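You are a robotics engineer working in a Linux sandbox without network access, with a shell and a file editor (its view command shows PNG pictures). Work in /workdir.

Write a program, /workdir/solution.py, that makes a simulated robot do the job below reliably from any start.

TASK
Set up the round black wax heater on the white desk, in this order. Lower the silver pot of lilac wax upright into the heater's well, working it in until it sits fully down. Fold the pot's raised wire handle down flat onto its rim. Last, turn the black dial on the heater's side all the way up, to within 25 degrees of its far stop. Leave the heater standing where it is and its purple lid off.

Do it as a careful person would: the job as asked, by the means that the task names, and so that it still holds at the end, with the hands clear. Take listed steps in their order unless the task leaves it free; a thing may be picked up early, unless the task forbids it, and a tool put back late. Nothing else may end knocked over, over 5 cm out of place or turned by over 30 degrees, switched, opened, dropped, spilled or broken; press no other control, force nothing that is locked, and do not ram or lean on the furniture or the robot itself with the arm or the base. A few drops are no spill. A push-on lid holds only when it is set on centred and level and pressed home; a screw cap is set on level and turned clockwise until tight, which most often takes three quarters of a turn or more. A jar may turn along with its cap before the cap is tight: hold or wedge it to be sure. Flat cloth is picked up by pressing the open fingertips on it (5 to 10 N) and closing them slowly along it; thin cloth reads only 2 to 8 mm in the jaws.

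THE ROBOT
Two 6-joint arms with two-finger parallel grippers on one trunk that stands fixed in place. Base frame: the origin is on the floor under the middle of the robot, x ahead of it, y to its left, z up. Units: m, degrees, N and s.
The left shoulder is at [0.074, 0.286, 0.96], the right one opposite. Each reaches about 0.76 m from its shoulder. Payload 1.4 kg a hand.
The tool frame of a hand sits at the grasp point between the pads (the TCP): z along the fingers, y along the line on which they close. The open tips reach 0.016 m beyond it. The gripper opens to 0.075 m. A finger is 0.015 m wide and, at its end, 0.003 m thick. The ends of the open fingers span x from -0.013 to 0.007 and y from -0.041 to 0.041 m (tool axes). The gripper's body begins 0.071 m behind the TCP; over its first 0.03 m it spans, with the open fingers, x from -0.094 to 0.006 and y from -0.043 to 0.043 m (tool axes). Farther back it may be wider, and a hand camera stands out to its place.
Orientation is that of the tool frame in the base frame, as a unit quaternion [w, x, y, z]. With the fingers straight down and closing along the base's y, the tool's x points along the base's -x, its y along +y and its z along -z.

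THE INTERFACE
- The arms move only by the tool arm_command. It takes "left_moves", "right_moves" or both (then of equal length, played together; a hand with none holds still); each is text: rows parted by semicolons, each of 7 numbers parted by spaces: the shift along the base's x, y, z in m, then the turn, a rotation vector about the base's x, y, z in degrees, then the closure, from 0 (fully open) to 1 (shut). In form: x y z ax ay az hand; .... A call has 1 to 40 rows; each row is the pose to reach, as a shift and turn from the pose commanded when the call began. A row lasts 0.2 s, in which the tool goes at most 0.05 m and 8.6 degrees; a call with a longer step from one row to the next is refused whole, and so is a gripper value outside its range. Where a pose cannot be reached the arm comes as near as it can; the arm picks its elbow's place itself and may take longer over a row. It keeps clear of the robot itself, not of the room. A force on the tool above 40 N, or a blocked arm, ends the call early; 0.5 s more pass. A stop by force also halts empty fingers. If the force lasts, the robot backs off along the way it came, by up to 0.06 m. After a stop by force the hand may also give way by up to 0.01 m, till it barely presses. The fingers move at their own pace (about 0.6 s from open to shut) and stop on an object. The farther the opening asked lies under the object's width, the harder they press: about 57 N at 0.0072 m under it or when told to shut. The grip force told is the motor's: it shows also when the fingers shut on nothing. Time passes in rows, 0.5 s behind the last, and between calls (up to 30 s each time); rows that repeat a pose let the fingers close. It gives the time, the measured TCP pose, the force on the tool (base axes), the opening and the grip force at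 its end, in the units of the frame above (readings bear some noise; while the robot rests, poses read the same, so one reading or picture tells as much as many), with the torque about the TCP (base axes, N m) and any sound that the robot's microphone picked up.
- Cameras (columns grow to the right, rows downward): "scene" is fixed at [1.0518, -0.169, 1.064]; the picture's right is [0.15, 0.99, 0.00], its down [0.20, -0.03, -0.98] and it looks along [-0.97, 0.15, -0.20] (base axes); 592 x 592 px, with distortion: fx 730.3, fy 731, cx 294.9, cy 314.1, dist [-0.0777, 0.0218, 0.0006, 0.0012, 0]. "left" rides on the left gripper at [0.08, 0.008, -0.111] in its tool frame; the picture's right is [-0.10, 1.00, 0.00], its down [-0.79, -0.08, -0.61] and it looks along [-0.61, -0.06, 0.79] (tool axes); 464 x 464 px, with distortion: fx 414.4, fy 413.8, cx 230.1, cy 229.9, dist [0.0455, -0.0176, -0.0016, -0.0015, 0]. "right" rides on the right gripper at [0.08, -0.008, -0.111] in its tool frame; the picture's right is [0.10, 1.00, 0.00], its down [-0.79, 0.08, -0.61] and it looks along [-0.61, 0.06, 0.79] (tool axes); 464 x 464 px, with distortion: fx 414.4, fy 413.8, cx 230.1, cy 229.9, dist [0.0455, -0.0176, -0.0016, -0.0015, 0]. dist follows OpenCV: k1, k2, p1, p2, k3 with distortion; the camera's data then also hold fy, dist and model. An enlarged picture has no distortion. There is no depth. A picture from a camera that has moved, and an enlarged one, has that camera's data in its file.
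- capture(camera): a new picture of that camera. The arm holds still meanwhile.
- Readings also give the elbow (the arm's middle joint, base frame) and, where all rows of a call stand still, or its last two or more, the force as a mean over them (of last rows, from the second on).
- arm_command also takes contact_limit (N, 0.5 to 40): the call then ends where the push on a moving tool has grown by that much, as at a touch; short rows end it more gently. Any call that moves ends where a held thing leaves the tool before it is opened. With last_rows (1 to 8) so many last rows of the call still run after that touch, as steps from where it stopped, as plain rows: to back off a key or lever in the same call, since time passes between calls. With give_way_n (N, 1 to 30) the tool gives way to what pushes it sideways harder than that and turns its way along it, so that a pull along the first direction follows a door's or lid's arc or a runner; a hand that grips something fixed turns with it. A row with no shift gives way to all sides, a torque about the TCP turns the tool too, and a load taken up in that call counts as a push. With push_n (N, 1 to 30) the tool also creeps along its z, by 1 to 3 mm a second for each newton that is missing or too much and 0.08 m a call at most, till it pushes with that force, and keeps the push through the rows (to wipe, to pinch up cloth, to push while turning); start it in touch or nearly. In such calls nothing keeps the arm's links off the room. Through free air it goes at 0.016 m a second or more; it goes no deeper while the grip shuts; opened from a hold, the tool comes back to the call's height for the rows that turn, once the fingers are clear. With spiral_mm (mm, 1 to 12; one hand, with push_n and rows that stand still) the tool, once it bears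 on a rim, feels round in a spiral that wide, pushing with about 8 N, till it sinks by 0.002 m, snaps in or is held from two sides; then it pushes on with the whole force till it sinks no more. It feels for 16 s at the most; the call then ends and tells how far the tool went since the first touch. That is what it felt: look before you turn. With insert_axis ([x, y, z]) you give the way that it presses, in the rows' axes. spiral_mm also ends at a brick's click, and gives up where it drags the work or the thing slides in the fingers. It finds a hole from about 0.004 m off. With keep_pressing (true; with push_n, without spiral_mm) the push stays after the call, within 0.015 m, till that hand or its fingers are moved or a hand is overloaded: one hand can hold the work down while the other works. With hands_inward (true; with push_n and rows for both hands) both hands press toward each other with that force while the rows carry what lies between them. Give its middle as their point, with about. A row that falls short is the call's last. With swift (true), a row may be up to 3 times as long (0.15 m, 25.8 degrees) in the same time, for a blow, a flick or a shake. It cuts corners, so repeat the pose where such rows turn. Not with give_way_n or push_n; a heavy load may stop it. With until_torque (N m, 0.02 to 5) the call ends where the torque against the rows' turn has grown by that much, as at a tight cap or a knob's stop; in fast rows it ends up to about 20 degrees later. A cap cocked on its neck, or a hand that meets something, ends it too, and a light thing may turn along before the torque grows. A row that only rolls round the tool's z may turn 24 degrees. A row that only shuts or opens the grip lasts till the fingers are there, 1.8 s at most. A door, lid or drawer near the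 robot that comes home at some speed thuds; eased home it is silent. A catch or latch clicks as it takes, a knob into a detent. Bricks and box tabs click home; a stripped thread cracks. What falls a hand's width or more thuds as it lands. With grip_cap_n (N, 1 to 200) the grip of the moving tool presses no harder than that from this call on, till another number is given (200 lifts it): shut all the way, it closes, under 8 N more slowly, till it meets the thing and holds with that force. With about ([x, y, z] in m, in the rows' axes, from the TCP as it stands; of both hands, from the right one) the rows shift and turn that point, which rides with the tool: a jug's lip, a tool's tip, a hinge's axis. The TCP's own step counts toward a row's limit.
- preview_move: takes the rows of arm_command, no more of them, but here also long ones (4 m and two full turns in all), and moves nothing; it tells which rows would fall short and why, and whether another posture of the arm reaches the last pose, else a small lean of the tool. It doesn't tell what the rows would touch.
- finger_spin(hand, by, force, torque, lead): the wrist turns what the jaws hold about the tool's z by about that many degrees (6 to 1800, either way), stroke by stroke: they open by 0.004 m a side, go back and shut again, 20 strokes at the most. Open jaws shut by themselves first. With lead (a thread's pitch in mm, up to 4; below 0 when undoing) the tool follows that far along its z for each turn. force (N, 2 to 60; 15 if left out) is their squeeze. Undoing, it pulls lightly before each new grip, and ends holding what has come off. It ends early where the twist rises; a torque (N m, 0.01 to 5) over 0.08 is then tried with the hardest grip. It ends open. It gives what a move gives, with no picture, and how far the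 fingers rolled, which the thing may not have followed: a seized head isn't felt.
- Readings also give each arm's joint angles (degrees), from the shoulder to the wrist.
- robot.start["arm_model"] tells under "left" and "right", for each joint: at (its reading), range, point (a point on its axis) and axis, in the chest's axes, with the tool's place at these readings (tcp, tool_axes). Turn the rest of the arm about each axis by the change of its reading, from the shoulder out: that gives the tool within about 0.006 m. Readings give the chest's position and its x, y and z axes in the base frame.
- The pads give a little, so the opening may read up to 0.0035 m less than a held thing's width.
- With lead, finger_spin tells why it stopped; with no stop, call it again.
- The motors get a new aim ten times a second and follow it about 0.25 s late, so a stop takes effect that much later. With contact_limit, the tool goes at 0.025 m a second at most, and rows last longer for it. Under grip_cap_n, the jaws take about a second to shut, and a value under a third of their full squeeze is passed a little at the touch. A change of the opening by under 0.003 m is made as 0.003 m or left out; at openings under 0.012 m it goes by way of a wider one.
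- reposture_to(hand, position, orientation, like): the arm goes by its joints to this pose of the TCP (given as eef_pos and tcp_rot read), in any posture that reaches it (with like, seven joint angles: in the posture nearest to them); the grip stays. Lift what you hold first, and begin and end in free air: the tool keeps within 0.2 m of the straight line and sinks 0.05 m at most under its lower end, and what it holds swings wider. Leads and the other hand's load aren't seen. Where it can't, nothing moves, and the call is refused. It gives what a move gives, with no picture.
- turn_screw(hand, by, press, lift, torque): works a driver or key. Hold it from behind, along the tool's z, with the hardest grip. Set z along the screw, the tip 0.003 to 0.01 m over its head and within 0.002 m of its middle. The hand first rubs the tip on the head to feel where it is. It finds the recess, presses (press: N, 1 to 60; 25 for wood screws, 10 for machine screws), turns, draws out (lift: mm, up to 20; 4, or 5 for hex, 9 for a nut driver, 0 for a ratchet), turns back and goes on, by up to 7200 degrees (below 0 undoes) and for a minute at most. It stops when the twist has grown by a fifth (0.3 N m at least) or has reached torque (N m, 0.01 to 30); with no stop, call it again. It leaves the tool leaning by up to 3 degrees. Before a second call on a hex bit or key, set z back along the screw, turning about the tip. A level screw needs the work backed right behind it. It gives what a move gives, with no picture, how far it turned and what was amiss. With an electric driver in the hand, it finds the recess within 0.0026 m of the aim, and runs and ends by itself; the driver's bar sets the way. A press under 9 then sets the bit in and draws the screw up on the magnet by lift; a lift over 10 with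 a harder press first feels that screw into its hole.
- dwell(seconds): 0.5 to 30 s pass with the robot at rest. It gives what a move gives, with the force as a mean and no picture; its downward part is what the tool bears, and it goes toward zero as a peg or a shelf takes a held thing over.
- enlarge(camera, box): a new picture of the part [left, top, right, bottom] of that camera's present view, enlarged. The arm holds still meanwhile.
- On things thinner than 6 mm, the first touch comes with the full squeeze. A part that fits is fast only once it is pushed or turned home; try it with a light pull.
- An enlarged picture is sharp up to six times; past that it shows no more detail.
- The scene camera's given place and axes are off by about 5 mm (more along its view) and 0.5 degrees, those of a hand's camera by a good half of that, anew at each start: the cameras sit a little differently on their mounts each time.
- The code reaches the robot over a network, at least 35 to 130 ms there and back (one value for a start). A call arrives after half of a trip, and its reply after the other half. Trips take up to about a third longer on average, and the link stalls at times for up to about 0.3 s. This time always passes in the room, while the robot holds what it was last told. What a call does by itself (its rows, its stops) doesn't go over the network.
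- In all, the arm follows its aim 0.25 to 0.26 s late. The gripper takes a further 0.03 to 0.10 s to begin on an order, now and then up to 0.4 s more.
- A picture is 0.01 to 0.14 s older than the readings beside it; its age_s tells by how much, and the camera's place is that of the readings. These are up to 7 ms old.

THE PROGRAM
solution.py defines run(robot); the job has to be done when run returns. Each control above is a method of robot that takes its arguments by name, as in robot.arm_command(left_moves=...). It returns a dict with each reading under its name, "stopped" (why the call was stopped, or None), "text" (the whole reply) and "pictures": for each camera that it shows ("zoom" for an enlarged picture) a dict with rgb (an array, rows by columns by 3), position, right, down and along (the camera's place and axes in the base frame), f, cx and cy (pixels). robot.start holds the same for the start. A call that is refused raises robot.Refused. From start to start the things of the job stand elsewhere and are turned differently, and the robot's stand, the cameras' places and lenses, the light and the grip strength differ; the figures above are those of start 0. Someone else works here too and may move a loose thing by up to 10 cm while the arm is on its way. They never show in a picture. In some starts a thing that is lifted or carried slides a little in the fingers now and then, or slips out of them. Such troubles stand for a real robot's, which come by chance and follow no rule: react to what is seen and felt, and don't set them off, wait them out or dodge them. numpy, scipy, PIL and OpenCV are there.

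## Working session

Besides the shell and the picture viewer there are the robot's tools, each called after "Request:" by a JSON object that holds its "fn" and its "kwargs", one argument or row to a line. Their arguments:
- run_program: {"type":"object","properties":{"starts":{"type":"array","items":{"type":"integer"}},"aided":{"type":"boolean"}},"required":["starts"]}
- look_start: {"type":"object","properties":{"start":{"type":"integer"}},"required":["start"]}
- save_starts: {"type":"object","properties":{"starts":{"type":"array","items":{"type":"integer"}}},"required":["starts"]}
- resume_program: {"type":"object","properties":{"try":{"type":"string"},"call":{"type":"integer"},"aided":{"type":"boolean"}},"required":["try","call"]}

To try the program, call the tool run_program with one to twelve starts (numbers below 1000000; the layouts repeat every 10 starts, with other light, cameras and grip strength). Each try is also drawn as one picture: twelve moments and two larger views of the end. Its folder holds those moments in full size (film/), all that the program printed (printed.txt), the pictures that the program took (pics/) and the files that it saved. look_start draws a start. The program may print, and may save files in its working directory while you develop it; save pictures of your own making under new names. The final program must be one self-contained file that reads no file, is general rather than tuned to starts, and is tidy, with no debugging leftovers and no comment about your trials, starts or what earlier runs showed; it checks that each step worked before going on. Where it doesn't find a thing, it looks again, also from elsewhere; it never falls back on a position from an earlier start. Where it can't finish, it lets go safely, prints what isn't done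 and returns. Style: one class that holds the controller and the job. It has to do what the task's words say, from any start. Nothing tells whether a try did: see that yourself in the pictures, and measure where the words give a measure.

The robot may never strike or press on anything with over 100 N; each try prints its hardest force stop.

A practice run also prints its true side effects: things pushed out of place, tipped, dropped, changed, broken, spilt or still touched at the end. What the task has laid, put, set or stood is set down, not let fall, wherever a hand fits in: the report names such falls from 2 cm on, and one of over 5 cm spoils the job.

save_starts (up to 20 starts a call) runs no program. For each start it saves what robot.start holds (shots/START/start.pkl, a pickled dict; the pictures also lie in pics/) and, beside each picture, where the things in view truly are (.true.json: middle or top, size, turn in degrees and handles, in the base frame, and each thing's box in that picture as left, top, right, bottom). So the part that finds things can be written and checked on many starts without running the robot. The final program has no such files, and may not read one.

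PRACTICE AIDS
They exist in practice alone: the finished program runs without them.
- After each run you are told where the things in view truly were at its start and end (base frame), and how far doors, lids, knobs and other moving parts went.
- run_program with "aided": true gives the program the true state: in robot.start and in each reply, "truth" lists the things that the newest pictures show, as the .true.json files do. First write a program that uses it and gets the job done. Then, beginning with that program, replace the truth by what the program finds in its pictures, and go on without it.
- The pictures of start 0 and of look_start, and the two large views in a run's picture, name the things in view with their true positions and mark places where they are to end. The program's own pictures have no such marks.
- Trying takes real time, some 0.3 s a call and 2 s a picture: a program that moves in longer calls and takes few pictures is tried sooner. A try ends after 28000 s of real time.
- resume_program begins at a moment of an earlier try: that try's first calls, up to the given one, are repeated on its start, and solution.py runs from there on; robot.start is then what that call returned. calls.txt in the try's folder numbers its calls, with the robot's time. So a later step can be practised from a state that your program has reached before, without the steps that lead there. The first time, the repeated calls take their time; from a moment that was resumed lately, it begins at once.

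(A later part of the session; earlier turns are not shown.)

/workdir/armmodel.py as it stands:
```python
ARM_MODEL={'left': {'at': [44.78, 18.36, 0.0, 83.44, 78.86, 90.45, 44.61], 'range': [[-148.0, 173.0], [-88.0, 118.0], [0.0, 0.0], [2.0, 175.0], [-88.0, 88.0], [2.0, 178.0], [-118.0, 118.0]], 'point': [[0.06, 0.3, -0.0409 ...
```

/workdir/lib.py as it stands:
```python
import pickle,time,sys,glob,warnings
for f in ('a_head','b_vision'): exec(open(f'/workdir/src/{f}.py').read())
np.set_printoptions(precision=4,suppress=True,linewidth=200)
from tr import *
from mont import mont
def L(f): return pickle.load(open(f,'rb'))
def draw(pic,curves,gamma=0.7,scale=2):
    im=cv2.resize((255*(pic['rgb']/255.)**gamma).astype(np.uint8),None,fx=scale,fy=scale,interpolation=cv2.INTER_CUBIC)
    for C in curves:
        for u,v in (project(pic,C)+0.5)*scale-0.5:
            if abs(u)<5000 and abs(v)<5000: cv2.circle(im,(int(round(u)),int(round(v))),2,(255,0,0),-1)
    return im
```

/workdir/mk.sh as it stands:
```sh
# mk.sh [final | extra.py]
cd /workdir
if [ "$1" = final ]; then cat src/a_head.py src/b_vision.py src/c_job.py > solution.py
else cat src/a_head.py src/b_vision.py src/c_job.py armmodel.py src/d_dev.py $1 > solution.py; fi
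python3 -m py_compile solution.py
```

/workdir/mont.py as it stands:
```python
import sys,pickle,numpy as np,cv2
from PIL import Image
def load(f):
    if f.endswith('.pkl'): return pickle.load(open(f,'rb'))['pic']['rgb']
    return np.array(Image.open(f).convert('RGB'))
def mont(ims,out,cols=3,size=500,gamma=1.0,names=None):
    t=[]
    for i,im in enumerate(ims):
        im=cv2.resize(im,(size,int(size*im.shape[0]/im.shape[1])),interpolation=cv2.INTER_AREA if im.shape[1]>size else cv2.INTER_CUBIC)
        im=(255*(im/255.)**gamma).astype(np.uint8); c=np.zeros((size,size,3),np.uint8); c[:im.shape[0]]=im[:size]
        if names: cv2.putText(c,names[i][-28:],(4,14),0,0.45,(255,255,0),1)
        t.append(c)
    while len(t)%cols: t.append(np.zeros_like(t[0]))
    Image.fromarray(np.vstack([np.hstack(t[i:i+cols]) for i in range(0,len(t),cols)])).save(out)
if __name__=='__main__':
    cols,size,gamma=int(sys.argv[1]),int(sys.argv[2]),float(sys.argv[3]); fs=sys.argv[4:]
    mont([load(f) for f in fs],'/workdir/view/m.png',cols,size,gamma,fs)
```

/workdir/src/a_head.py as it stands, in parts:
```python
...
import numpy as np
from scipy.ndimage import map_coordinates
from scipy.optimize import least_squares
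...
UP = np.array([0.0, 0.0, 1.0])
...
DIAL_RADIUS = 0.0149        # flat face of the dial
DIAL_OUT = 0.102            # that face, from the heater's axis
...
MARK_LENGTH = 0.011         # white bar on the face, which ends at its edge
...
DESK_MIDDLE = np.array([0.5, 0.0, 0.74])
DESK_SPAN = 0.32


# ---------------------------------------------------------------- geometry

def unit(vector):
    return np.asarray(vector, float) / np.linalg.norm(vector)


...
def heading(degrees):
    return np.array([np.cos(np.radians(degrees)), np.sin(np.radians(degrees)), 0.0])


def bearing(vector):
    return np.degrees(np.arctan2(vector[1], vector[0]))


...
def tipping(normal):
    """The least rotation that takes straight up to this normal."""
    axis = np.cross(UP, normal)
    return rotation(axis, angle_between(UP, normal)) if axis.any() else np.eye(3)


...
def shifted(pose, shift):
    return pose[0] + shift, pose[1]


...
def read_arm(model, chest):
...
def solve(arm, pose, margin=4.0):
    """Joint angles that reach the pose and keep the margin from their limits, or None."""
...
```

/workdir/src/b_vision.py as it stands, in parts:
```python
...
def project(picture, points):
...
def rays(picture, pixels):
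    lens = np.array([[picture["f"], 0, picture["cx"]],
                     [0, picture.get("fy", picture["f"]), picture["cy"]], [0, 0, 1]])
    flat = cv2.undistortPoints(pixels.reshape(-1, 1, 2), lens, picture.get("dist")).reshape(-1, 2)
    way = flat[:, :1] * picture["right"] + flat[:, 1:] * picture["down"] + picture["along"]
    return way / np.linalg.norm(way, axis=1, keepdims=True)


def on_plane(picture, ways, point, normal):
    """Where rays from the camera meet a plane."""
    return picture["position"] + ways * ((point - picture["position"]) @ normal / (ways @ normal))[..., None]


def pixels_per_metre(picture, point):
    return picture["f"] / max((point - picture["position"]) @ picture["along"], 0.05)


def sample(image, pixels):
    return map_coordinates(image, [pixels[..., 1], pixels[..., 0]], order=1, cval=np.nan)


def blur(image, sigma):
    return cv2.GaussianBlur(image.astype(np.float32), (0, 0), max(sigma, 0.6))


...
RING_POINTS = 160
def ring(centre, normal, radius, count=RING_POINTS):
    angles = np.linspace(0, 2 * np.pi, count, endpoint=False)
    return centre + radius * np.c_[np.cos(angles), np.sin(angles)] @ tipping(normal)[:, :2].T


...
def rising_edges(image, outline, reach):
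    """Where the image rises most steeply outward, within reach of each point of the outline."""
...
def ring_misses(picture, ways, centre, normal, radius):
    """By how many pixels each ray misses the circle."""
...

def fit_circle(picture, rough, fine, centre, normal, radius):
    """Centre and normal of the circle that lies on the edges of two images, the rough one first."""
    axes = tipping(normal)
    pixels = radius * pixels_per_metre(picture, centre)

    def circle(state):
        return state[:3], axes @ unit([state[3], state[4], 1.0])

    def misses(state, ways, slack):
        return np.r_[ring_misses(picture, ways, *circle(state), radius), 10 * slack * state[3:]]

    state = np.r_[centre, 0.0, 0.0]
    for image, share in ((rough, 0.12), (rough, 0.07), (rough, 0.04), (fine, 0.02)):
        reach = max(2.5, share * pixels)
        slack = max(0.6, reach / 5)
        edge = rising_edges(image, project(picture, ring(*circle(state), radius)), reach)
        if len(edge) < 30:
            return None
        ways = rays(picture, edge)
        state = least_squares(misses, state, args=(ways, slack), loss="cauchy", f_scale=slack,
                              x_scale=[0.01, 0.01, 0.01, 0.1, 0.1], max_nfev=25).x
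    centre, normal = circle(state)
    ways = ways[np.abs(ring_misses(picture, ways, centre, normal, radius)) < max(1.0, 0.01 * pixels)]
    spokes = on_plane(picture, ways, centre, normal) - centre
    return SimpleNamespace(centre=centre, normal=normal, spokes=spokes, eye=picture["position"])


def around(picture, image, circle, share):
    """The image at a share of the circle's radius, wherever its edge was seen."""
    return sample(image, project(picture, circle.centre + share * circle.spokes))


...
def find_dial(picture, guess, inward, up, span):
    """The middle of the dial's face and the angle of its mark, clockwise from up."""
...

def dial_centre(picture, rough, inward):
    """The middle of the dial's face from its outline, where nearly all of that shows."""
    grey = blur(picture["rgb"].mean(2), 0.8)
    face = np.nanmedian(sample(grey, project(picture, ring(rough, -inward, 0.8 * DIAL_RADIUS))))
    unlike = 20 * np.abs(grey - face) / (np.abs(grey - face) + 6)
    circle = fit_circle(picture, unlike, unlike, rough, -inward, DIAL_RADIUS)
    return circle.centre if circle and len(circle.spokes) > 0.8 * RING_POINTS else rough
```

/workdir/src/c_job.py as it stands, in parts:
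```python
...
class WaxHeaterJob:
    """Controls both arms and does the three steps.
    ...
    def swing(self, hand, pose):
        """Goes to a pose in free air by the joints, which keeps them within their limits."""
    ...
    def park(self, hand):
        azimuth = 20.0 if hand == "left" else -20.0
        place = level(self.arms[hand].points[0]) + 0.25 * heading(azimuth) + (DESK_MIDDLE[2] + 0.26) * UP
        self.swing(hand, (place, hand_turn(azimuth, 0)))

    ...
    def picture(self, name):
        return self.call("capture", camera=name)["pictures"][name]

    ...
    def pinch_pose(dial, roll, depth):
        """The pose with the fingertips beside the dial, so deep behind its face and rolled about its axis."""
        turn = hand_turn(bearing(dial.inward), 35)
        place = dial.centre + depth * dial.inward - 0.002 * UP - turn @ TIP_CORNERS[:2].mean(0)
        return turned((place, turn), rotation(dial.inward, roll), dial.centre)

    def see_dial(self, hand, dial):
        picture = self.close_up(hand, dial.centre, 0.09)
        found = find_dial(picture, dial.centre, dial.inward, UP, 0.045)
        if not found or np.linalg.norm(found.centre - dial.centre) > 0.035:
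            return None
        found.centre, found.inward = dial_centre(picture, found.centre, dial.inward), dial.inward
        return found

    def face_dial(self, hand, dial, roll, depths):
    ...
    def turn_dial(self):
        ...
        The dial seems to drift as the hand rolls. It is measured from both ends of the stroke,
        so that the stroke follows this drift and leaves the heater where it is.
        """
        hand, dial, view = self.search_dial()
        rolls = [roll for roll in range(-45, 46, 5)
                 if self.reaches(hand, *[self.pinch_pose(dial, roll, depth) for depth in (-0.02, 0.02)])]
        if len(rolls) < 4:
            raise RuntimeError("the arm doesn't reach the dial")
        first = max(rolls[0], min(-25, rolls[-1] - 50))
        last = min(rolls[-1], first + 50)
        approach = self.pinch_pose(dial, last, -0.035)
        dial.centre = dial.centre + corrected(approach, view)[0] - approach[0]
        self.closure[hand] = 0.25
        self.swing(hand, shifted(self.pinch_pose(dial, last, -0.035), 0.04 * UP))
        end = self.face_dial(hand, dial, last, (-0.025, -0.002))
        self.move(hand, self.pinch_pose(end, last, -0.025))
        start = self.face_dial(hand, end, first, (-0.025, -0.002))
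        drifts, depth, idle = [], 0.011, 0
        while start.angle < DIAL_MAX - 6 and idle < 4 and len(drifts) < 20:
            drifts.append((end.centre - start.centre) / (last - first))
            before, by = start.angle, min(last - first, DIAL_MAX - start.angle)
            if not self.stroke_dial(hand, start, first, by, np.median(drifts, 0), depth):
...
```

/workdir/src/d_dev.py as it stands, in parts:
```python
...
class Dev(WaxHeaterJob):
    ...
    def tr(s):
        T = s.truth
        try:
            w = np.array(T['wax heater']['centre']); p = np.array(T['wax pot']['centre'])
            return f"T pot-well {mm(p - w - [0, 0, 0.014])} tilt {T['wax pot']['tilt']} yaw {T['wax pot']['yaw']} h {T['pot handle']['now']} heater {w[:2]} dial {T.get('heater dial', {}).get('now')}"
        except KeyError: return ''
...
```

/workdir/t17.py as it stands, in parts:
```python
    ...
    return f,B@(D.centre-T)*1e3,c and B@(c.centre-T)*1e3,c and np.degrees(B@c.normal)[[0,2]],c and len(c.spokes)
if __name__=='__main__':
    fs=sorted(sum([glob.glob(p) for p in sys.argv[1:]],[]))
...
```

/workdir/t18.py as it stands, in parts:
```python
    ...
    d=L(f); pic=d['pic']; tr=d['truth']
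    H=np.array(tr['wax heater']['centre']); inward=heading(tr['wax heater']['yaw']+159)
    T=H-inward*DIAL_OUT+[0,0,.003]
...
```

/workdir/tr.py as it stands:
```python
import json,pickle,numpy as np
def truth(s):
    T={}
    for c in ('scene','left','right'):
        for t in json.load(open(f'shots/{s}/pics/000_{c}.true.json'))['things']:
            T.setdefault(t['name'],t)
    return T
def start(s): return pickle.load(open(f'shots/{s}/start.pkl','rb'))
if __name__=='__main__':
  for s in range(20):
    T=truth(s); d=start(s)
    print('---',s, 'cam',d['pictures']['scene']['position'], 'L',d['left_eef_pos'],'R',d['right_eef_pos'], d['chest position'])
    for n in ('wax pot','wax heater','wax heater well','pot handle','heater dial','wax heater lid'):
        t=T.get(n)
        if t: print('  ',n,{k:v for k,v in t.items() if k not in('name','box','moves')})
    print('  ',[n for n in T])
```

View /workdir/view/m.png

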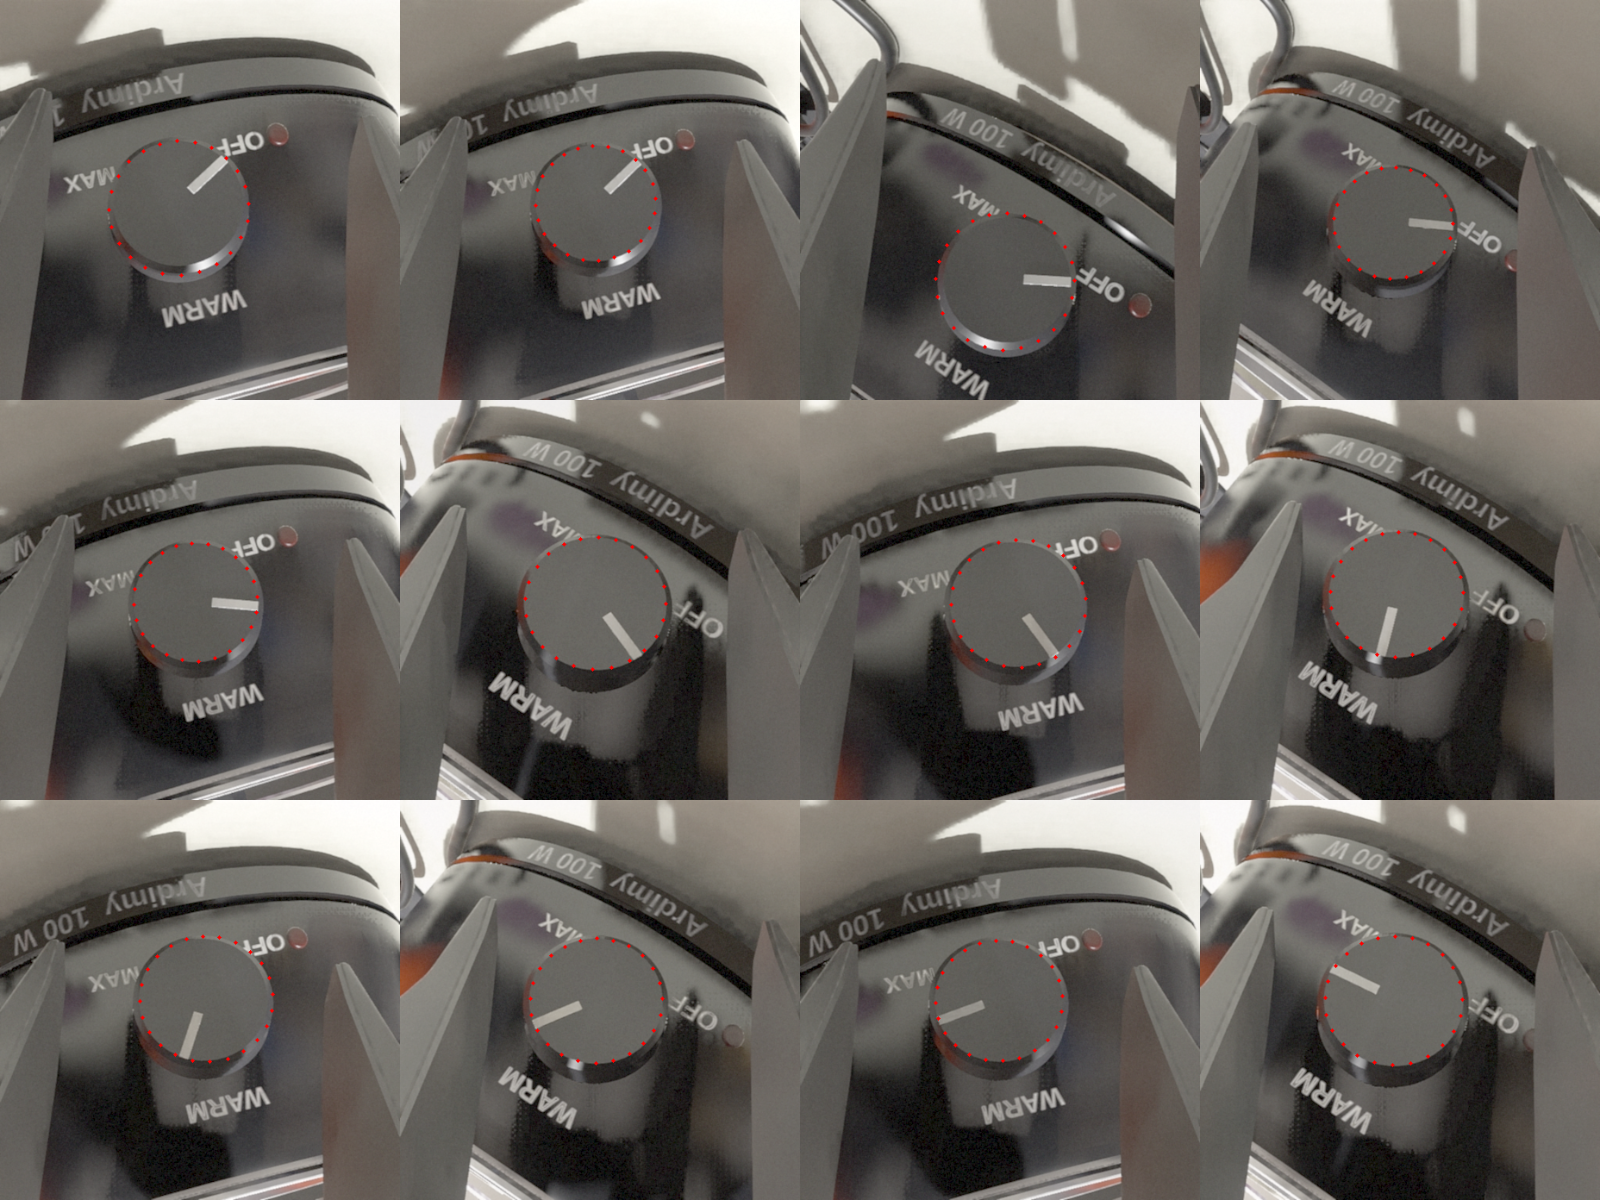

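```bash
cd /workdir && cat > t19.py <<'EOF'
from lib import *
import os
from multiprocessing import Pool
warnings.simplefilter('ignore'); cv2.setNumThreads(1)
def face2(slopes, middle, pointer, length):
    spokes = np.array([heading(bearing(pointer) + angle)[:2] for angle in range(20, 341, 5)])
    def edge(centres, radii):
        pixels = centres[..., None, :] + radii[..., None, None] * spokes
        slope = np.abs(sample(slopes[0], pixels) * spokes[:, 0] + sample(slopes[1], pixels) * spokes[:, 1])
        return np.nan_to_num(slope / (slope + 0.6)).mean(-1)
    nominal = length * DIAL_RADIUS / MARK_LENGTH
    sideways = np.array([-pointer[1], pointer[0]])
    radii, ends, sides = np.meshgrid(nominal * np.arange(0.9, 1.061, 0.01), np.arange(-3, 2.1), np.arange(-4, 4.1))
    centres = middle + (length / 2 + ends - radii)[..., None] * pointer + sides[..., None] * sideways
    score = edge(centres, radii) - (edge(centres, 0.92 * radii) + edge(centres, 0.86 * radii)) / 2
    at = np.unravel_index(score.argmax(), score.shape)
    return score[at], centres[at], radii[at]
def first_edges(pic, centre, inward, floor=2.0, gain=4):
    """first departure from the plain face along each spoke"""
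    smooth = blur(pic['rgb'], 1.0)
    shares = np.arange(0.7, 1.25, 0.005)
    normal = -inward
    for it in range(2):
        spokes = ring(0*centre, normal, DIAL_RADIUS)
        px = project(pic, centre + shares[None,:,None]*spokes[:,None])
        prof = np.stack([sample(smooth[...,k], px) for k in range(3)], -1)
        diff = np.linalg.norm(prof - np.nanmedian(prof[:, :20], (0,1)), axis=-1)/np.sqrt(3)
        thr = max(floor, gain*np.nanmedian(diff[:, :20]))
        over = diff > thr
        idx = over.argmax(1); ok = over.any(1) & (idx > 10)
        edge = px[np.arange(len(px)), idx][ok]
        if ok.sum() < 40: return None
        ways = rays(pic, edge); axes = tipping(-inward)
        def circle(s): return s[:3], axes @ unit([s[3], s[4], 1.0])
        def misses(s): return np.r_[ring_misses(pic, ways, *circle(s), DIAL_RADIUS), 10*s[3:]]
        s = np.r_[centre,0,0]
        for fs in (2.0,0.7):
            s = least_squares(misses, s, loss='cauchy', f_scale=fs, x_scale=[.01,.01,.01,.1,.1], max_nfev=25).x
        centre, normal = circle(s)
    return centre, int((np.abs(misses(s)[:-2])<1).sum())
def one(f):
    global face_around
    d=L(f); pic=d['pic']; tr=d['truth']
    if 'heater dial' not in tr: return
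    H=np.array(tr['wax heater']['centre']); inward=heading(tr['wax heater']['yaw']+159)
    T=H-inward*DIAL_OUT+[0,0,.003]
    out={}
    old=face_around
    D=find_dial(pic,T,inward,UP,0.045)
    face_around=face2
    D2=find_dial(pic,T,inward,UP,0.045)
    face_around=old
    if D: out['old']=D.centre; out['old+c']=dial_centre(pic,D.centre,inward)
    if D2:
        out['f2']=D2.centre; out['f2+c']=dial_centre(pic,D2.centre,inward)
        grey = blur(pic["rgb"].mean(2), 0.8)
        face = np.nanmedian(sample(grey, project(pic, ring(D2.centre, -inward, 0.8 * DIAL_RADIUS))))
        for k in (3,6):
            unlike = 20 * np.abs(grey - face) / (np.abs(grey - face) + k)
            c = fit_circle(pic, unlike, unlike, D2.centre, -inward, DIAL_RADIUS)
            if c: out[f'f2+all{k}']=c.centre
        e=first_edges(pic,D2.centre,inward)
        if e: out['first']=e[0]
        e=first_edges(pic,D2.centre,inward,3,6)
        if e: out['first6']=e[0]
    w,x,y,z=d['st']['right_tcp_rot']; R=Rotation.from_quat([x,y,z,w]).as_matrix()
    roll=np.degrees(np.arcsin(R[2,1]))
    return dict(f=f,key=(f.split('/')[1],int(round(roll/20))),roll=roll,d={k:(v-T)@inward*1e3 for k,v in out.items()},s=(D and D.score, D2 and D2.score))
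if __name__=='__main__':
    fs=sorted(sum([glob.glob(p) for p in sys.argv[1:]],[]))
    with Pool(2) as p: R=[r for r in p.map(one,fs,4) if r]
    pickle.dump(R,open('/tmp/t19.pkl','wb'))
    names=['old','old+c','f2','f2+c','f2+all3','f2+all6','first','first6']
    dev={n:[] for n in names}
    for key in sorted({r['key'] for r in R}):
        Q=[r for r in R if r['key']==key]
        ref=np.median([v for r in Q for k,v in r['d'].items() if k in('f2+c','first','f2+all6')] or [0])
        line=f'{key} n={len(Q)} ref {ref:.1f}'
        for n in names:
            v=np.array([r['d'][n]-ref for r in Q if n in r['d']])
            if len(v) and len(Q)>3: dev[n]+=list(v-np.median(v)); line+=f' | {n} {np.median(v):.1f}±{v.std():.1f}'
        print(line)
    for n in names: a=np.abs(dev[n]); print(n,len(a),'median %.2f p90 %.2f max %.1f'%(np.median(a),np.percentile(a,90),a.max()))
    print('scores',np.percentile([r['s'][0] for r in R if r['s'][0]],[0,5,50]),np.percentile([r['s'][1] for r in R if r['s'][1]],[0,5,50]))
EOF
ls runs/0{08,09,10,11}*/*see_dial* | wc -l; time python3 t19.py 'runs/008*/*see_dial*' 'runs/009*/*see_dial*' 'runs/010*/*see_dial*' 'runs/011*/*see_dial*'
```

```text
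124
('008_start4', -2) n=12 ref 6.9 | old -2.4±3.5 | old+c 0.1±3.9 | f2 -2.4±3.5 | f2+c 0.1±3.9 | f2+all3 0.3±4.3 | f2+all6 0.1±4.6 | first -0.6±3.2 | first6 -1.6±5.0
('009_start20', -2) n=12 ref -0.3 | old -0.3±2.5 | old+c -0.3±2.5 | f2 -0.3±2.5 | f2+c -0.3±2.5 | f2+all3 3.3±4.0 | f2+all6 0.0±3.9 | first 3.4±6.5 | first6 -1.9±6.5
('009_start23', -2) n=14 ref 6.8 | old -2.3±3.4 | old+c -2.2±3.9 | f2 -2.3±3.4 | f2+c -2.2±3.9 | f2+all3 2.8±4.8 | f2+all6 -4.5±5.2 | first 0.5±6.5 | first6 -6.0±7.4
('009_start29', -2) n=12 ref 4.5 | old -0.3±2.5 | old+c 1.3±2.1 | f2 -0.3±2.5 | f2+c 1.3±2.1 | f2+all3 -0.2±3.2 | f2+all6 -1.4±4.6 | first 0.0±5.1 | first6 -0.8±7.2
('010_start21', -2) n=36 ref -6.0 | old -0.7±4.9 | old+c 0.5±5.1 | f2 -0.7±4.9 | f2+c 0.5±5.1 | f2+all3 -0.1±6.0 | f2+all6 -0.6±5.9 | first 0.4±1.9 | first6 -0.8±3.3
('010_start22', -2) n=12 ref 5.8 | old 0.5±1.9 | old+c 0.2±1.5 | f2 0.5±1.9 | f2+c 0.2±1.5 | f2+all3 0.4±1.6 | f2+all6 0.2±3.1 | first -1.2±2.1 | first6 -2.9±6.0
('010_start25', -2) n=12 ref -2.7 | old -7.1±6.0 | old+c -5.2±6.8 | f2 -7.1±6.0 | f2+c -5.2±6.8 | f2+all3 -5.7±6.8 | f2+all6 -5.9±6.1 | first 0.7±0.9 | first6 -1.0±0.9
('011_start27', -2) n=7 ref 13.6 | old -4.0±7.4 | old+c 0.0±7.8 | f2 -4.0±7.4 | f2+c 0.0±7.8 | f2+all3 0.5±8.0 | f2+all6 0.0±7.9 | first 0.4±3.5 | first6 -0.4±6.4
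('011_start27', 1) n=7 ref 1.9 | old 1.5±4.1 | old+c 1.5±4.2 | f2 1.5±4.1 | f2+c 1.5±4.2 | f2+all3 0.3±4.9 | f2+all6 -0.8±4.8 | first 2.5±4.5 | first6 -3.0±4.8
old 122 median 1.93 p90 6.99 max 18.3
old+c 122 median 1.82 p90 6.74 max 22.3
f2 122 median 1.93 p90 6.99 max 18.3
f2+c 122 median 1.82 p90 6.74 max 22.3
f2+all3 122 median 2.38 p90 9.26 max 22.8
f2+all6 122 median 2.90 p90 9.07 max 22.5
first 122 median 1.51 p90 4.91 max 16.7
first6 122 median 2.03 p90 10.07 max 17.9
scores [0.5318 0.5692 0.6722] [0.5318 0.5692 0.6722]
real	0m17.757s
user	0m32.281s
sys	0m1.647s
```

```bash
cd /workdir && python3 - <<'EOF'
from lib import *
fs=[]
for r in ('008_start4','009_start20','009_start23','009_start29','010_start21','010_start22','010_start25'):
    g=sorted(glob.glob(f'runs/{r}/*see_dial*')); fs+=[g[1],g[4],g[7]] if r!='010_start21' else [g[1],g[9],g[20]]
ims=[]
for f in fs[:20]:
    d=L(f); pic=d['pic']; tr=d['truth']
    H=np.array(tr['wax heater']['centre']); inward=heading(tr['wax heater']['yaw']+159)
    T=H-inward*DIAL_OUT+[0,0,.003]
    D=find_dial(pic,T,inward,UP,0.045)
    u,v=project(pic,D.centre if D else T).astype(int)
    im=cv2.getRectSubPix(pic['rgb'],(230,230),(int(u),int(v))).astype(float)
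    m=np.median(im[100:130,100:130])
    im=np.clip((im-m)*4+128,0,255).astype(np.uint8)
    im=cv2.resize(im,(320,320)); cv2.putText(im,f.split('/')[1][4:]+' %d'%m,(3,14),0,0.5,(255,255,0),1); ims.append(im)
cv2.imwrite('view/m.png',np.vstack([np.hstack(ims[i:i+5]) for i in range(0,20,5)])[...,::-1])
EOF
```

```text
(no output)
```

View /workdir/view/m.png

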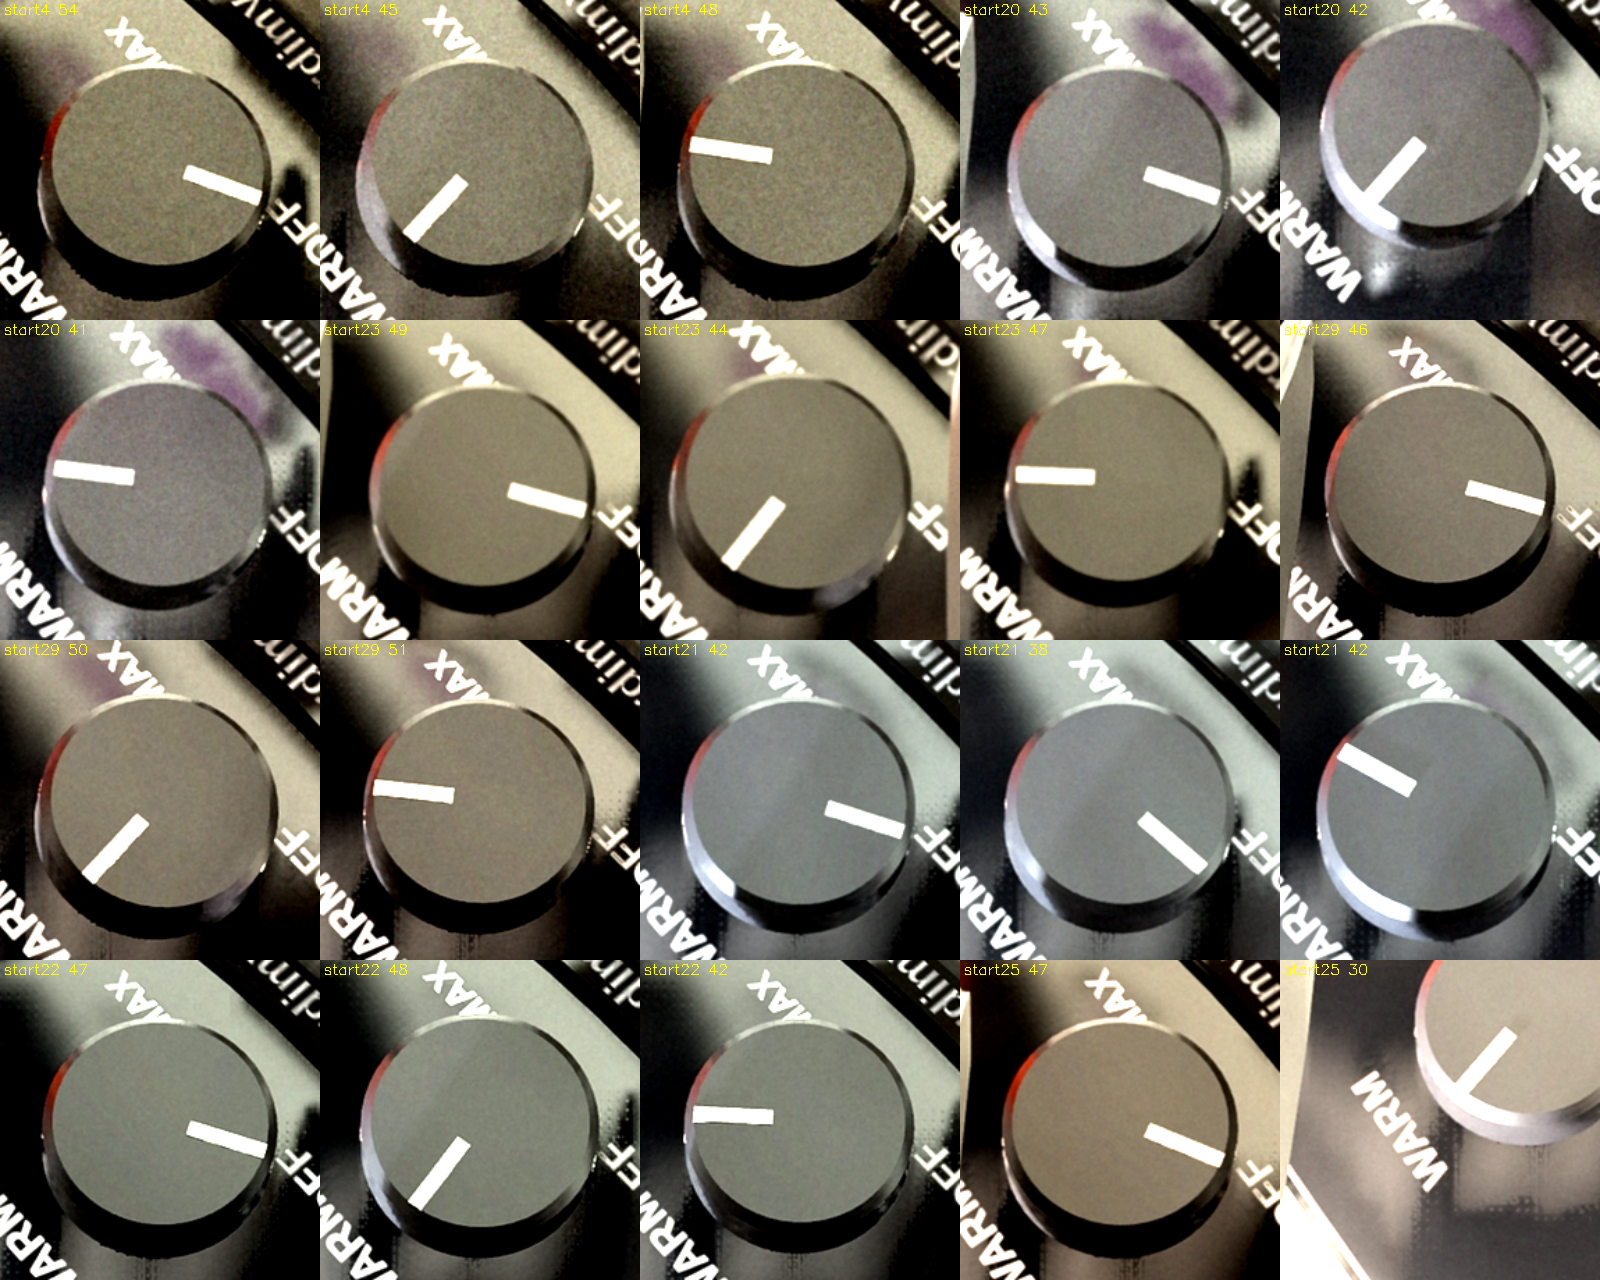

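```bash
cd /workdir && cat > t20.py <<'EOF'
from lib import *
import lib, os
from multiprocessing import Pool
from scipy.ndimage import gaussian_filter1d
warnings.simplefilter('ignore'); cv2.setNumThreads(1)
def dc(picture, centre, inward, gain=4, floor=0.25, sig=1.0, tang=1.0, prior=10):
    image, shares = blur(picture["rgb"], sig), np.arange(0.65, 1.25, 0.005)
    axes = tipping(-inward)
    def circle(s): return s[:3], axes @ unit([s[3], s[4], 1.0])
    s = np.r_[centre, 0, 0]
    for slack in (2.0, 1.0, 0.6):
        centre, normal = circle(s)
        pixels = project(picture, centre + shares[:, None] * ring(0 * centre, normal, DIAL_RADIUS)[:, None])
        colours = np.stack([sample(image[..., k], pixels) for k in range(3)], -1)
        slope = np.nan_to_num(np.linalg.norm(np.gradient(gaussian_filter1d(colours, tang, axis=0, mode="wrap"), axis=1), axis=-1))
        peaks = (slope > max(floor, gain * np.median(slope[:, :30]))) & (slope > np.roll(slope, -1, 1)) & (slope >= np.roll(slope, 1, 1))
        seen = peaks.any(1)
        if seen.sum() < 60: return None
        ways = rays(picture, pixels[np.arange(RING_POINTS), peaks.argmax(1)][seen])
        def misses(s): return np.r_[ring_misses(picture, ways, *circle(s), DIAL_RADIUS), prior * s[3:]]
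        s = least_squares(misses, s, loss='cauchy', f_scale=slack, x_scale=[.01,.01,.01,.1,.1], max_nfev=25).x
    return s[:3], int((np.abs(misses(s)[:-2])<1).sum())
V={'g4':dict(),'g3':dict(gain=3),'g6':dict(gain=6),'s1.5':dict(sig=1.5,floor=.15),'t2':dict(tang=2.0),'f.1':dict(floor=.1),'f.5':dict(floor=.5)}
def one(f):
    d=L(f); pic=d['pic']; tr=d['truth']
    if 'heater dial' not in tr: return
    H=np.array(tr['wax heater']['centre']); inward=heading(tr['wax heater']['yaw']+159)
    T=H-inward*DIAL_OUT+[0,0,.003]
    out={}; n={}
    D=find_dial(pic,T,inward,UP,0.045)
    if not D: return
    out['old']=D.centre
    for k,a in V.items():
        e=dc(pic,D.centre,inward,**a)
        if e: out[k]=e[0]; n[k]=e[1]
    w,x,y,z=d['st']['right_tcp_rot']; R=Rotation.from_quat([x,y,z,w]).as_matrix()
    roll=np.degrees(np.arcsin(R[2,1]))
    return dict(f=f,key=(f.split('/')[1],int(roll>-10)),roll=roll,d={k:(v-T)@inward*1e3 for k,v in out.items()},n=n)
if __name__=='__main__':
    fs=sorted(sum([glob.glob(p) for p in sys.argv[1:]],[]))
    with Pool(2) as p: R=[r for r in p.map(one,fs,4) if r]
    names=['old']+list(V)
    dev={n:[] for n in names}
    for key in sorted({r['key'] for r in R}):
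        Q=[r for r in R if r['key']==key]
        line=f'{key} n={len(Q)}'
        for n in names:
            v=np.array([r['d'][n] for r in Q if n in r['d']])
            if len(v) and len(Q)>3: dev[n]+=list(v-np.median(v)); line+=f' | {n} {np.median(v):.1f}±{v.std():.1f}'
        print(line)
    for n in names: a=np.abs(dev[n]); print(n,len(a),'median %.2f p90 %.2f max %.1f'%(np.median(a),np.percentile(a,90),a.max()), np.percentile([r['n'].get(n,0) for r in R],[0,10,50]))
EOF
time python3 t20.py 'runs/008*/*see_dial*' 'runs/009*/*see_dial*' 'runs/010*/*see_dial*' 'runs/011*/*see_dial*'
```

```text
('008_start4', 0) n=12 | old 4.5±3.5 | g4 6.2±0.7 | g3 6.4±0.8 | g6 6.2±0.7 | s1.5 6.3±0.7 | t2 6.3±0.7 | f.1 6.2±0.7 | f.5 6.2±0.7
('009_start20', 0) n=11 | old -0.6±2.5 | g4 4.7±1.2 | g3 4.7±1.3 | g6 4.5±1.2 | s1.5 4.9±1.3 | t2 4.7±1.2 | f.1 4.7±1.2 | f.5 4.7±1.2
('009_start23', 0) n=14 | old 4.5±3.4 | g4 8.9±1.1 | g3 9.0±1.1 | g6 8.9±1.1 | s1.5 9.1±1.1 | t2 8.9±1.1 | f.1 8.9±1.1 | f.5 8.9±1.1
('009_start29', 0) n=12 | old 4.2±2.5 | g4 5.1±1.4 | g3 5.1±1.4 | g6 5.1±1.4 | s1.5 5.0±1.4 | t2 5.1±1.5 | f.1 5.1±1.4 | f.5 5.1±1.4
('010_start21', 0) n=36 | old -6.7±4.9 | g4 -4.9±1.4 | g3 -4.8±1.4 | g6 -4.9±1.4 | s1.5 -4.8±1.3 | t2 -4.9±1.4 | f.1 -4.9±1.4 | f.5 -4.9±1.4
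('010_start22', 0) n=12 | old 6.3±1.9 | g4 5.9±1.3 | g3 6.0±1.3 | g6 5.9±1.3 | s1.5 6.0±1.4 | t2 6.0±1.3 | f.1 5.9±1.3 | f.5 5.9±1.3
('010_start25', 0) n=11 | old -9.8±6.0 | g4 -3.4±0.9 | g3 -3.4±0.9 | g6 -3.5±0.9 | s1.5 -3.3±1.0 | t2 -3.5±0.9 | f.1 -3.4±0.9 | f.5 -3.5±0.9
('011_start27', 0) n=7 | old 9.6±7.4 | g4 12.1±1.9 | g3 12.1±1.9 | g6 12.1±1.9 | s1.5 12.1±1.8 | t2 12.0±1.9 | f.1 12.1±1.9 | f.5 12.1±1.9
('011_start27', 1) n=7 | old 3.4±4.1 | g4 6.0±1.2 | g3 6.0±1.2 | g6 6.0±1.2 | s1.5 6.1±1.2 | t2 5.9±1.2 | f.1 6.0±1.2 | f.5 6.0±1.2
old 122 median 1.93 p90 6.99 max 18.3 [0. 0. 0.]
g4 122 median 0.77 p90 2.32 max 4.9 [124. 132. 140.]
g3 122 median 0.76 p90 2.35 max 4.9 [ 90. 100. 113.]
g6 122 median 0.74 p90 2.36 max 4.9 [122.  131.1 142. ]
s1.5 122 median 0.77 p90 2.33 max 4.7 [115. 128. 136.]
t2 122 median 0.81 p90 2.34 max 4.7 [118. 132. 140.]
f.1 122 median 0.77 p90 2.32 max 4.9 [124. 132. 140.]
f.5 122 median 0.76 p90 2.37 max 4.9 [127.  133.1 142. ]
real	0m12.410s
user	0m23.023s
sys	0m0.751s
```

```bash
cd /workdir && python3 - <<'EOF'
b=open('src/b_vision.py').read()
old=b[b.index("def fit_circle("):b.index("def around(")]
new='''def circle_through(picture, ways, circle, expected, radius, slack):
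    """Fits a circle's centre and normal to rays through its edge, with a slight pull to the expected normal."""
    axes = tipping(expected)

    def unpacked(state):
        return state[:3], axes @ unit([state[3], state[4], 1.0])

    def misses(state):
        return np.r_[ring_misses(picture, ways, *unpacked(state), radius), 10 * slack * state[3:]]

    x, y, z = axes.T @ circle[1]
    return unpacked(least_squares(misses, np.r_[circle[0], x / z, y / z], loss="cauchy", f_scale=slack,
                                  x_scale=[0.01, 0.01, 0.01, 0.1, 0.1], max_nfev=25).x)


def fit_circle(picture, rough, fine, centre, expected, radius):
    """The circle that lies on the edges of two images, the rough one first."""
    pixels, normal = radius * pixels_per_metre(picture, centre), expected
    for image, share in ((rough, 0.12), (rough, 0.07), (rough, 0.04), (fine, 0.02)):
        reach = max(2.5, share * pixels)
        edge = rising_edges(image, project(picture, ring(centre, normal, radius)), reach)
        if len(edge) < 30:
            return None
        ways = rays(picture, edge)
        centre, normal = circle_through(picture, ways, (centre, normal), expected, radius, max(0.6, reach / 5))
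    ways = ways[np.abs(ring_misses(picture, ways, centre, normal, radius)) < max(1.0, 0.01 * pixels)]
    spokes = on_plane(picture, ways, centre, normal) - centre
    return SimpleNamespace(centre=centre, normal=normal, spokes=spokes, eye=picture["position"])


'''
b=b.replace(old,new)
old=b[b.index("def dial_centre("):]
new='''def dial_centre(picture, centre, inward):
    """The middle of the dial's plain face, from the first change of colour along each spoke."""
    image, shares, normal = blur(picture["rgb"], 1.0), np.arange(0.65, 1.25, 0.005), -inward
    for slack in (2.0, 1.0, 0.6):
        pixels = project(picture, centre + shares[:, None] * ring(np.zeros(3), normal, DIAL_RADIUS)[:, None])
        colours = np.stack([sample(plane, pixels) for plane in image.transpose(2, 0, 1)], -1)
        change = np.gradient(gaussian_filter1d(colours, 1.0, axis=0, mode="wrap"), axis=1)
        slope = np.nan_to_num(np.linalg.norm(change, axis=-1))
        peaks = ((slope > max(0.3, 5 * np.median(slope[:, :30])))
                 & (slope > np.roll(slope, -1, 1)) & (slope >= np.roll(slope, 1, 1)))
        edge = pixels[np.arange(RING_POINTS), peaks.argmax(1)][peaks.any(1)]
        if len(edge) < 60:
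            return None
        ways = rays(picture, edge)
        centre, normal = circle_through(picture, ways, (centre, normal), -inward, DIAL_RADIUS, slack)
    return centre if np.sum(np.abs(ring_misses(picture, ways, centre, normal, DIAL_RADIUS)) < 1) > 70 else None


'''
b=b.replace(old,new)
open('src/b_vision.py','w').write(b)
a=open('src/a_head.py').read()
a=a.replace("from scipy.ndimage import map_coordinates","from scipy.ndimage import gaussian_filter1d, map_coordinates")
open('src/a_head.py','w').write(a)
EOF
cat > t21.py <<'EOF'
from lib import *
exec(open('src/c_job.py').read())
from armmodel import ARM_MODEL
arm=read_arm(ARM_MODEL['right'],np.array([0,0,.9598]))
print(arm.limits)
for H in ((.417,.001),(.417,.072),(.382,.037),(.382,.107)):
  for az in (108,114,120):
    inward=heading(az); d=SimpleNamespace(centre=np.array([*H,.786])-DIAL_OUT*heading(114),inward=inward)
    ok=[r for r in range(-60,61,5) if all(solve(arm,WaxHeaterJob.pinch_pose(d,r,x)) is not None for x in (-.03,.02))]
    print(H,az,ok[0],ok[-1],solve(arm,WaxHeaterJob.pinch_pose(d,ok[0],0)).round(),solve(arm,WaxHeaterJob.pinch_pose(d,ok[-1],0)).round())
EOF
python3 t21.py
```

```text
[[-148.  173.]
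 [ -88.  118.]
 [   2.  175.]
 [ -88.   88.]
 [   2.  178.]
 [-118.  118.]]
(0.417, 0.001) 108 -60 15 [ 18.  42. 143. -65.  55. -90.] [ 18.  65.  51.  79.  55. -90.]
(0.417, 0.001) 114 -60 10 [ 15.  41. 141. -58.  47. -96.] [ 18.  62.  56.  76.  56. -97.]
(0.417, 0.001) 120 -60 5 [  13.   41.  137.  -49.   41. -103.] [  18.   59.   60.   73.   57. -104.]
(0.417, 0.072) 108 -60 10 [ 30.  44. 137. -64.  65. -84.] [ 26.  64.  51.  69.  54. -81.]
(0.417, 0.072) 114 -60 10 [ 27.  44. 135. -60.  58. -88.] [ 26.  69.  41.  78.  55. -88.]
(0.417, 0.072) 120 -60 5 [ 24.  44. 133. -54.  50. -94.] [ 26.  66.  47.  75.  55. -95.]
(0.382, 0.037) 108 -60 20 [ 27.  42. 148. -73.  63. -85.] [ 23.  64.  54.  78.  53. -84.]
(0.382, 0.037) 114 -60 15 [ 24.  41. 146. -68.  55. -90.] [ 24.  61.  59.  75.  55. -90.]
(0.382, 0.037) 120 -60 10 [ 21.  41. 144. -61.  47. -96.] [ 24.  58.  63.  73.  56. -97.]
(0.382, 0.107) 108 -60 15 [ 38.  44. 139. -68.  73. -79.] [ 31.  65.  51.  70.  53. -74.]
(0.382, 0.107) 114 -60 15 [ 35.  44. 138. -65.  65. -84.] [ 31.  71.  39.  80.  53. -81.]
(0.382, 0.107) 120 -60 10 [ 33.  44. 136. -61.  57. -88.] [ 32.  67.  46.  76.  55. -88.]
```

```bash
cd /workdir && python3 - <<'EOF'
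c=open('src/c_job.py').read()
c=c.replace('''        first = max(rolls[0], min(-25, rolls[-1] - 50))
        last = min(rolls[-1], first + 50)
''','''        last = min(rolls[-2], 25)
        first = max(rolls[0], last - 50)
''')
c=c.replace("self.swing(hand, shifted(self.pinch_pose(dial, last, -0.035), 0.04 * UP))","self.swing(hand, shifted(self.pinch_pose(dial, (first + last) / 2, -0.035), 0.04 * UP))")
c=c.replace('''        found.centre, found.inward = dial_centre(picture, found.centre, dial.inward), dial.inward
        return found
''','''        found.centre, found.inward = dial_centre(picture, found.centre, dial.inward), dial.inward
        return None if found.centre is None else found
''')
c=c.replace('''        azimuth = 20.0 if hand == "left" else -20.0
''','''        azimuth = PARKED_AT[hand]
''')
open('src/c_job.py','w').write(c)
a=open('src/a_head.py').read()
a=a.replace('''DESK_SPAN = 0.32
''','''DESK_SPAN = 0.32

# Bearing of an idle arm. The right one stays before its shoulder, clear of what stands beside the desk.
PARKED_AT = {"left": 20.0, "right": 5.0}
''')
open('src/a_head.py','w').write(a)
EOF
sh mk.sh; grep -c . runs/011_start21/log.txt; grep "HANDLE\|push_handle" runs/011_start21/log.txt | grep "HANDLE\|POT" | cut -c1-200;  for s in 25 26 27 28; do echo $s; grep "HANDLE" runs/011_start$s/log.txt | cut -c1-200; done
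```

```text
129
 HANDLE prior 41 yaw 42 lean 0.5 score 0.59 T pot-well [3.0 3.0 0.0] tilt 0 yaw -141.0 h 90.4 heater [0.417 0.001] dial 0.0
  POT  021_r_see_pot_push_handle ('0.88', '[-9.3 -6.5 5.2]', '(2.0 1.5)') guess off [-2.8 1.6 8.3]
 HANDLE prior 42 yaw 41 lean 0.0 score 0.65 T pot-well [3.0 3.0 0.0] tilt 0 yaw -141.0 h 90.4 heater [0.417 0.001] dial 0.0
  POT  023_r_see_pot_push_handle ('0.82', '[-6.3 -9.2 5.4]', '(1.3 0.4)') guess off [-0.0 -1.4 8.6]
 HANDLE prior 41 yaw 41 lean 0.0 score 0.61 T pot-well [3.0 3.0 0.0] tilt 0 yaw -141.0 h 90.4 heater [0.417 0.001] dial 0.0
  POT  025_r_see_pot_push_handle ('0.92', '[-9.2 -6.5 5.2]', '(2.0 1.5)') guess off [-1.5 -0.4 8.3]
 HANDLE prior 41 yaw 40 lean 9.0 score 0.57 T pot-well [3.0 3.0 0.0] tilt 0 yaw -141.0 h 100.0 heater [0.417 0.001] dial 0.0
  POT  027_r_see_pot_push_handle ('0.81', '[-6.0 -9.1 5.2]', '(1.1 0.5)') guess off [0.3 -1.5 8.2]
 HANDLE prior 40 yaw 40 lean -28.0 score 0.74 T pot-well [3.0 3.0 0.0] tilt 0 yaw -141.0 h 62.2 heater [0.417 0.001] dial 0.0
  POT  029_r_see_pot_push_handle ('0.86', '[-6.2 -9.2 5.4]', '(0.8 0.6)') guess off [1.4 -2.9 8.6]
 HANDLE prior 40 yaw 37 lean -89.5 score 0.56 T pot-well [3.0 3.0 0.0] tilt 0 yaw -141.0 h 2.1 heater [0.417 0.001] dial 0.0
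25
 HANDLE prior -32 yaw -33 lean 2.5 score 0.61 T pot-well [3.0 -1.0 0.0] tilt 0 yaw -32.0 h 88.3 heater [0.382 0.107] dial 0.0
 HANDLE prior -33 yaw -33 lean 23.5 score 0.57 T pot-well [3.0 -1.0 0.0] tilt 0 yaw -32.0 h 66.7 heater [0.382 0.107] dial 0.0
 HANDLE prior -33 yaw -26 lean 92.5 score 0.63 T pot-well [3.0 -1.0 0.0] tilt 0 yaw -32.0 h -0.0 heater [0.382 0.107] dial 0.0
26
 HANDLE prior -33 yaw -33 lean 1.0 score 0.54 T pot-well [3.0 -1.0 0.0] tilt 0 yaw 149.0 h 90.5 heater [0.417 0.072] dial 0.0
 HANDLE prior -33 yaw -35 lean 11.0 score 0.60 T pot-well [2.0 3.0 0.0] tilt 0 yaw 146.0 h 100.0 heater [0.417 0.072] dial 0.0
 HANDLE prior -35 yaw -36 lean -21.0 score 0.57 T pot-well [2.0 3.0 0.0] tilt 0 yaw 146.0 h 68.1 heater [0.417 0.072] dial 0.0
 HANDLE prior -36 yaw -30 lean -93.0 score 0.63 T pot-well [2.0 3.0 0.0] tilt 0 yaw 146.0 h 0.0 heater [0.417 0.072] dial 0.0
27
 HANDLE prior 46 yaw 47 lean -6.0 score 0.58 T pot-well [2.0 2.0 0.0] tilt 0 yaw 49.0 h 89.8 heater [0.382 0.037] dial 0.0
 HANDLE prior 47 yaw 45 lean 17.5 score 0.63 T pot-well [2.0 2.0 0.0] tilt 0 yaw 49.0 h 72.1 heater [0.382 0.037] dial 0.0
 HANDLE prior 45 yaw 52 lean 85.5 score 0.53 T pot-well [2.0 2.0 0.0] tilt 0 yaw 49.0 h 4.5 heater [0.382 0.037] dial 0.0
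28
 HANDLE prior 44 yaw 46 lean -4.0 score 0.55 T pot-well [3.0 2.0 0.0] tilt 0 yaw 45.0 h 89.9 heater [0.417 0.001] dial 0.0
 HANDLE prior 46 yaw 45 lean 17.5 score 0.64 T pot-well [3.0 2.0 0.0] tilt 0 yaw 45.0 h 72.1 heater [0.417 0.001] dial 0.0
 HANDLE prior 45 yaw 51 lean 90.0 score 0.53 T pot-well [3.0 2.0 0.0] tilt 0 yaw 45.0 h 0.6 heater [0.417 0.001] dial 0.0
```

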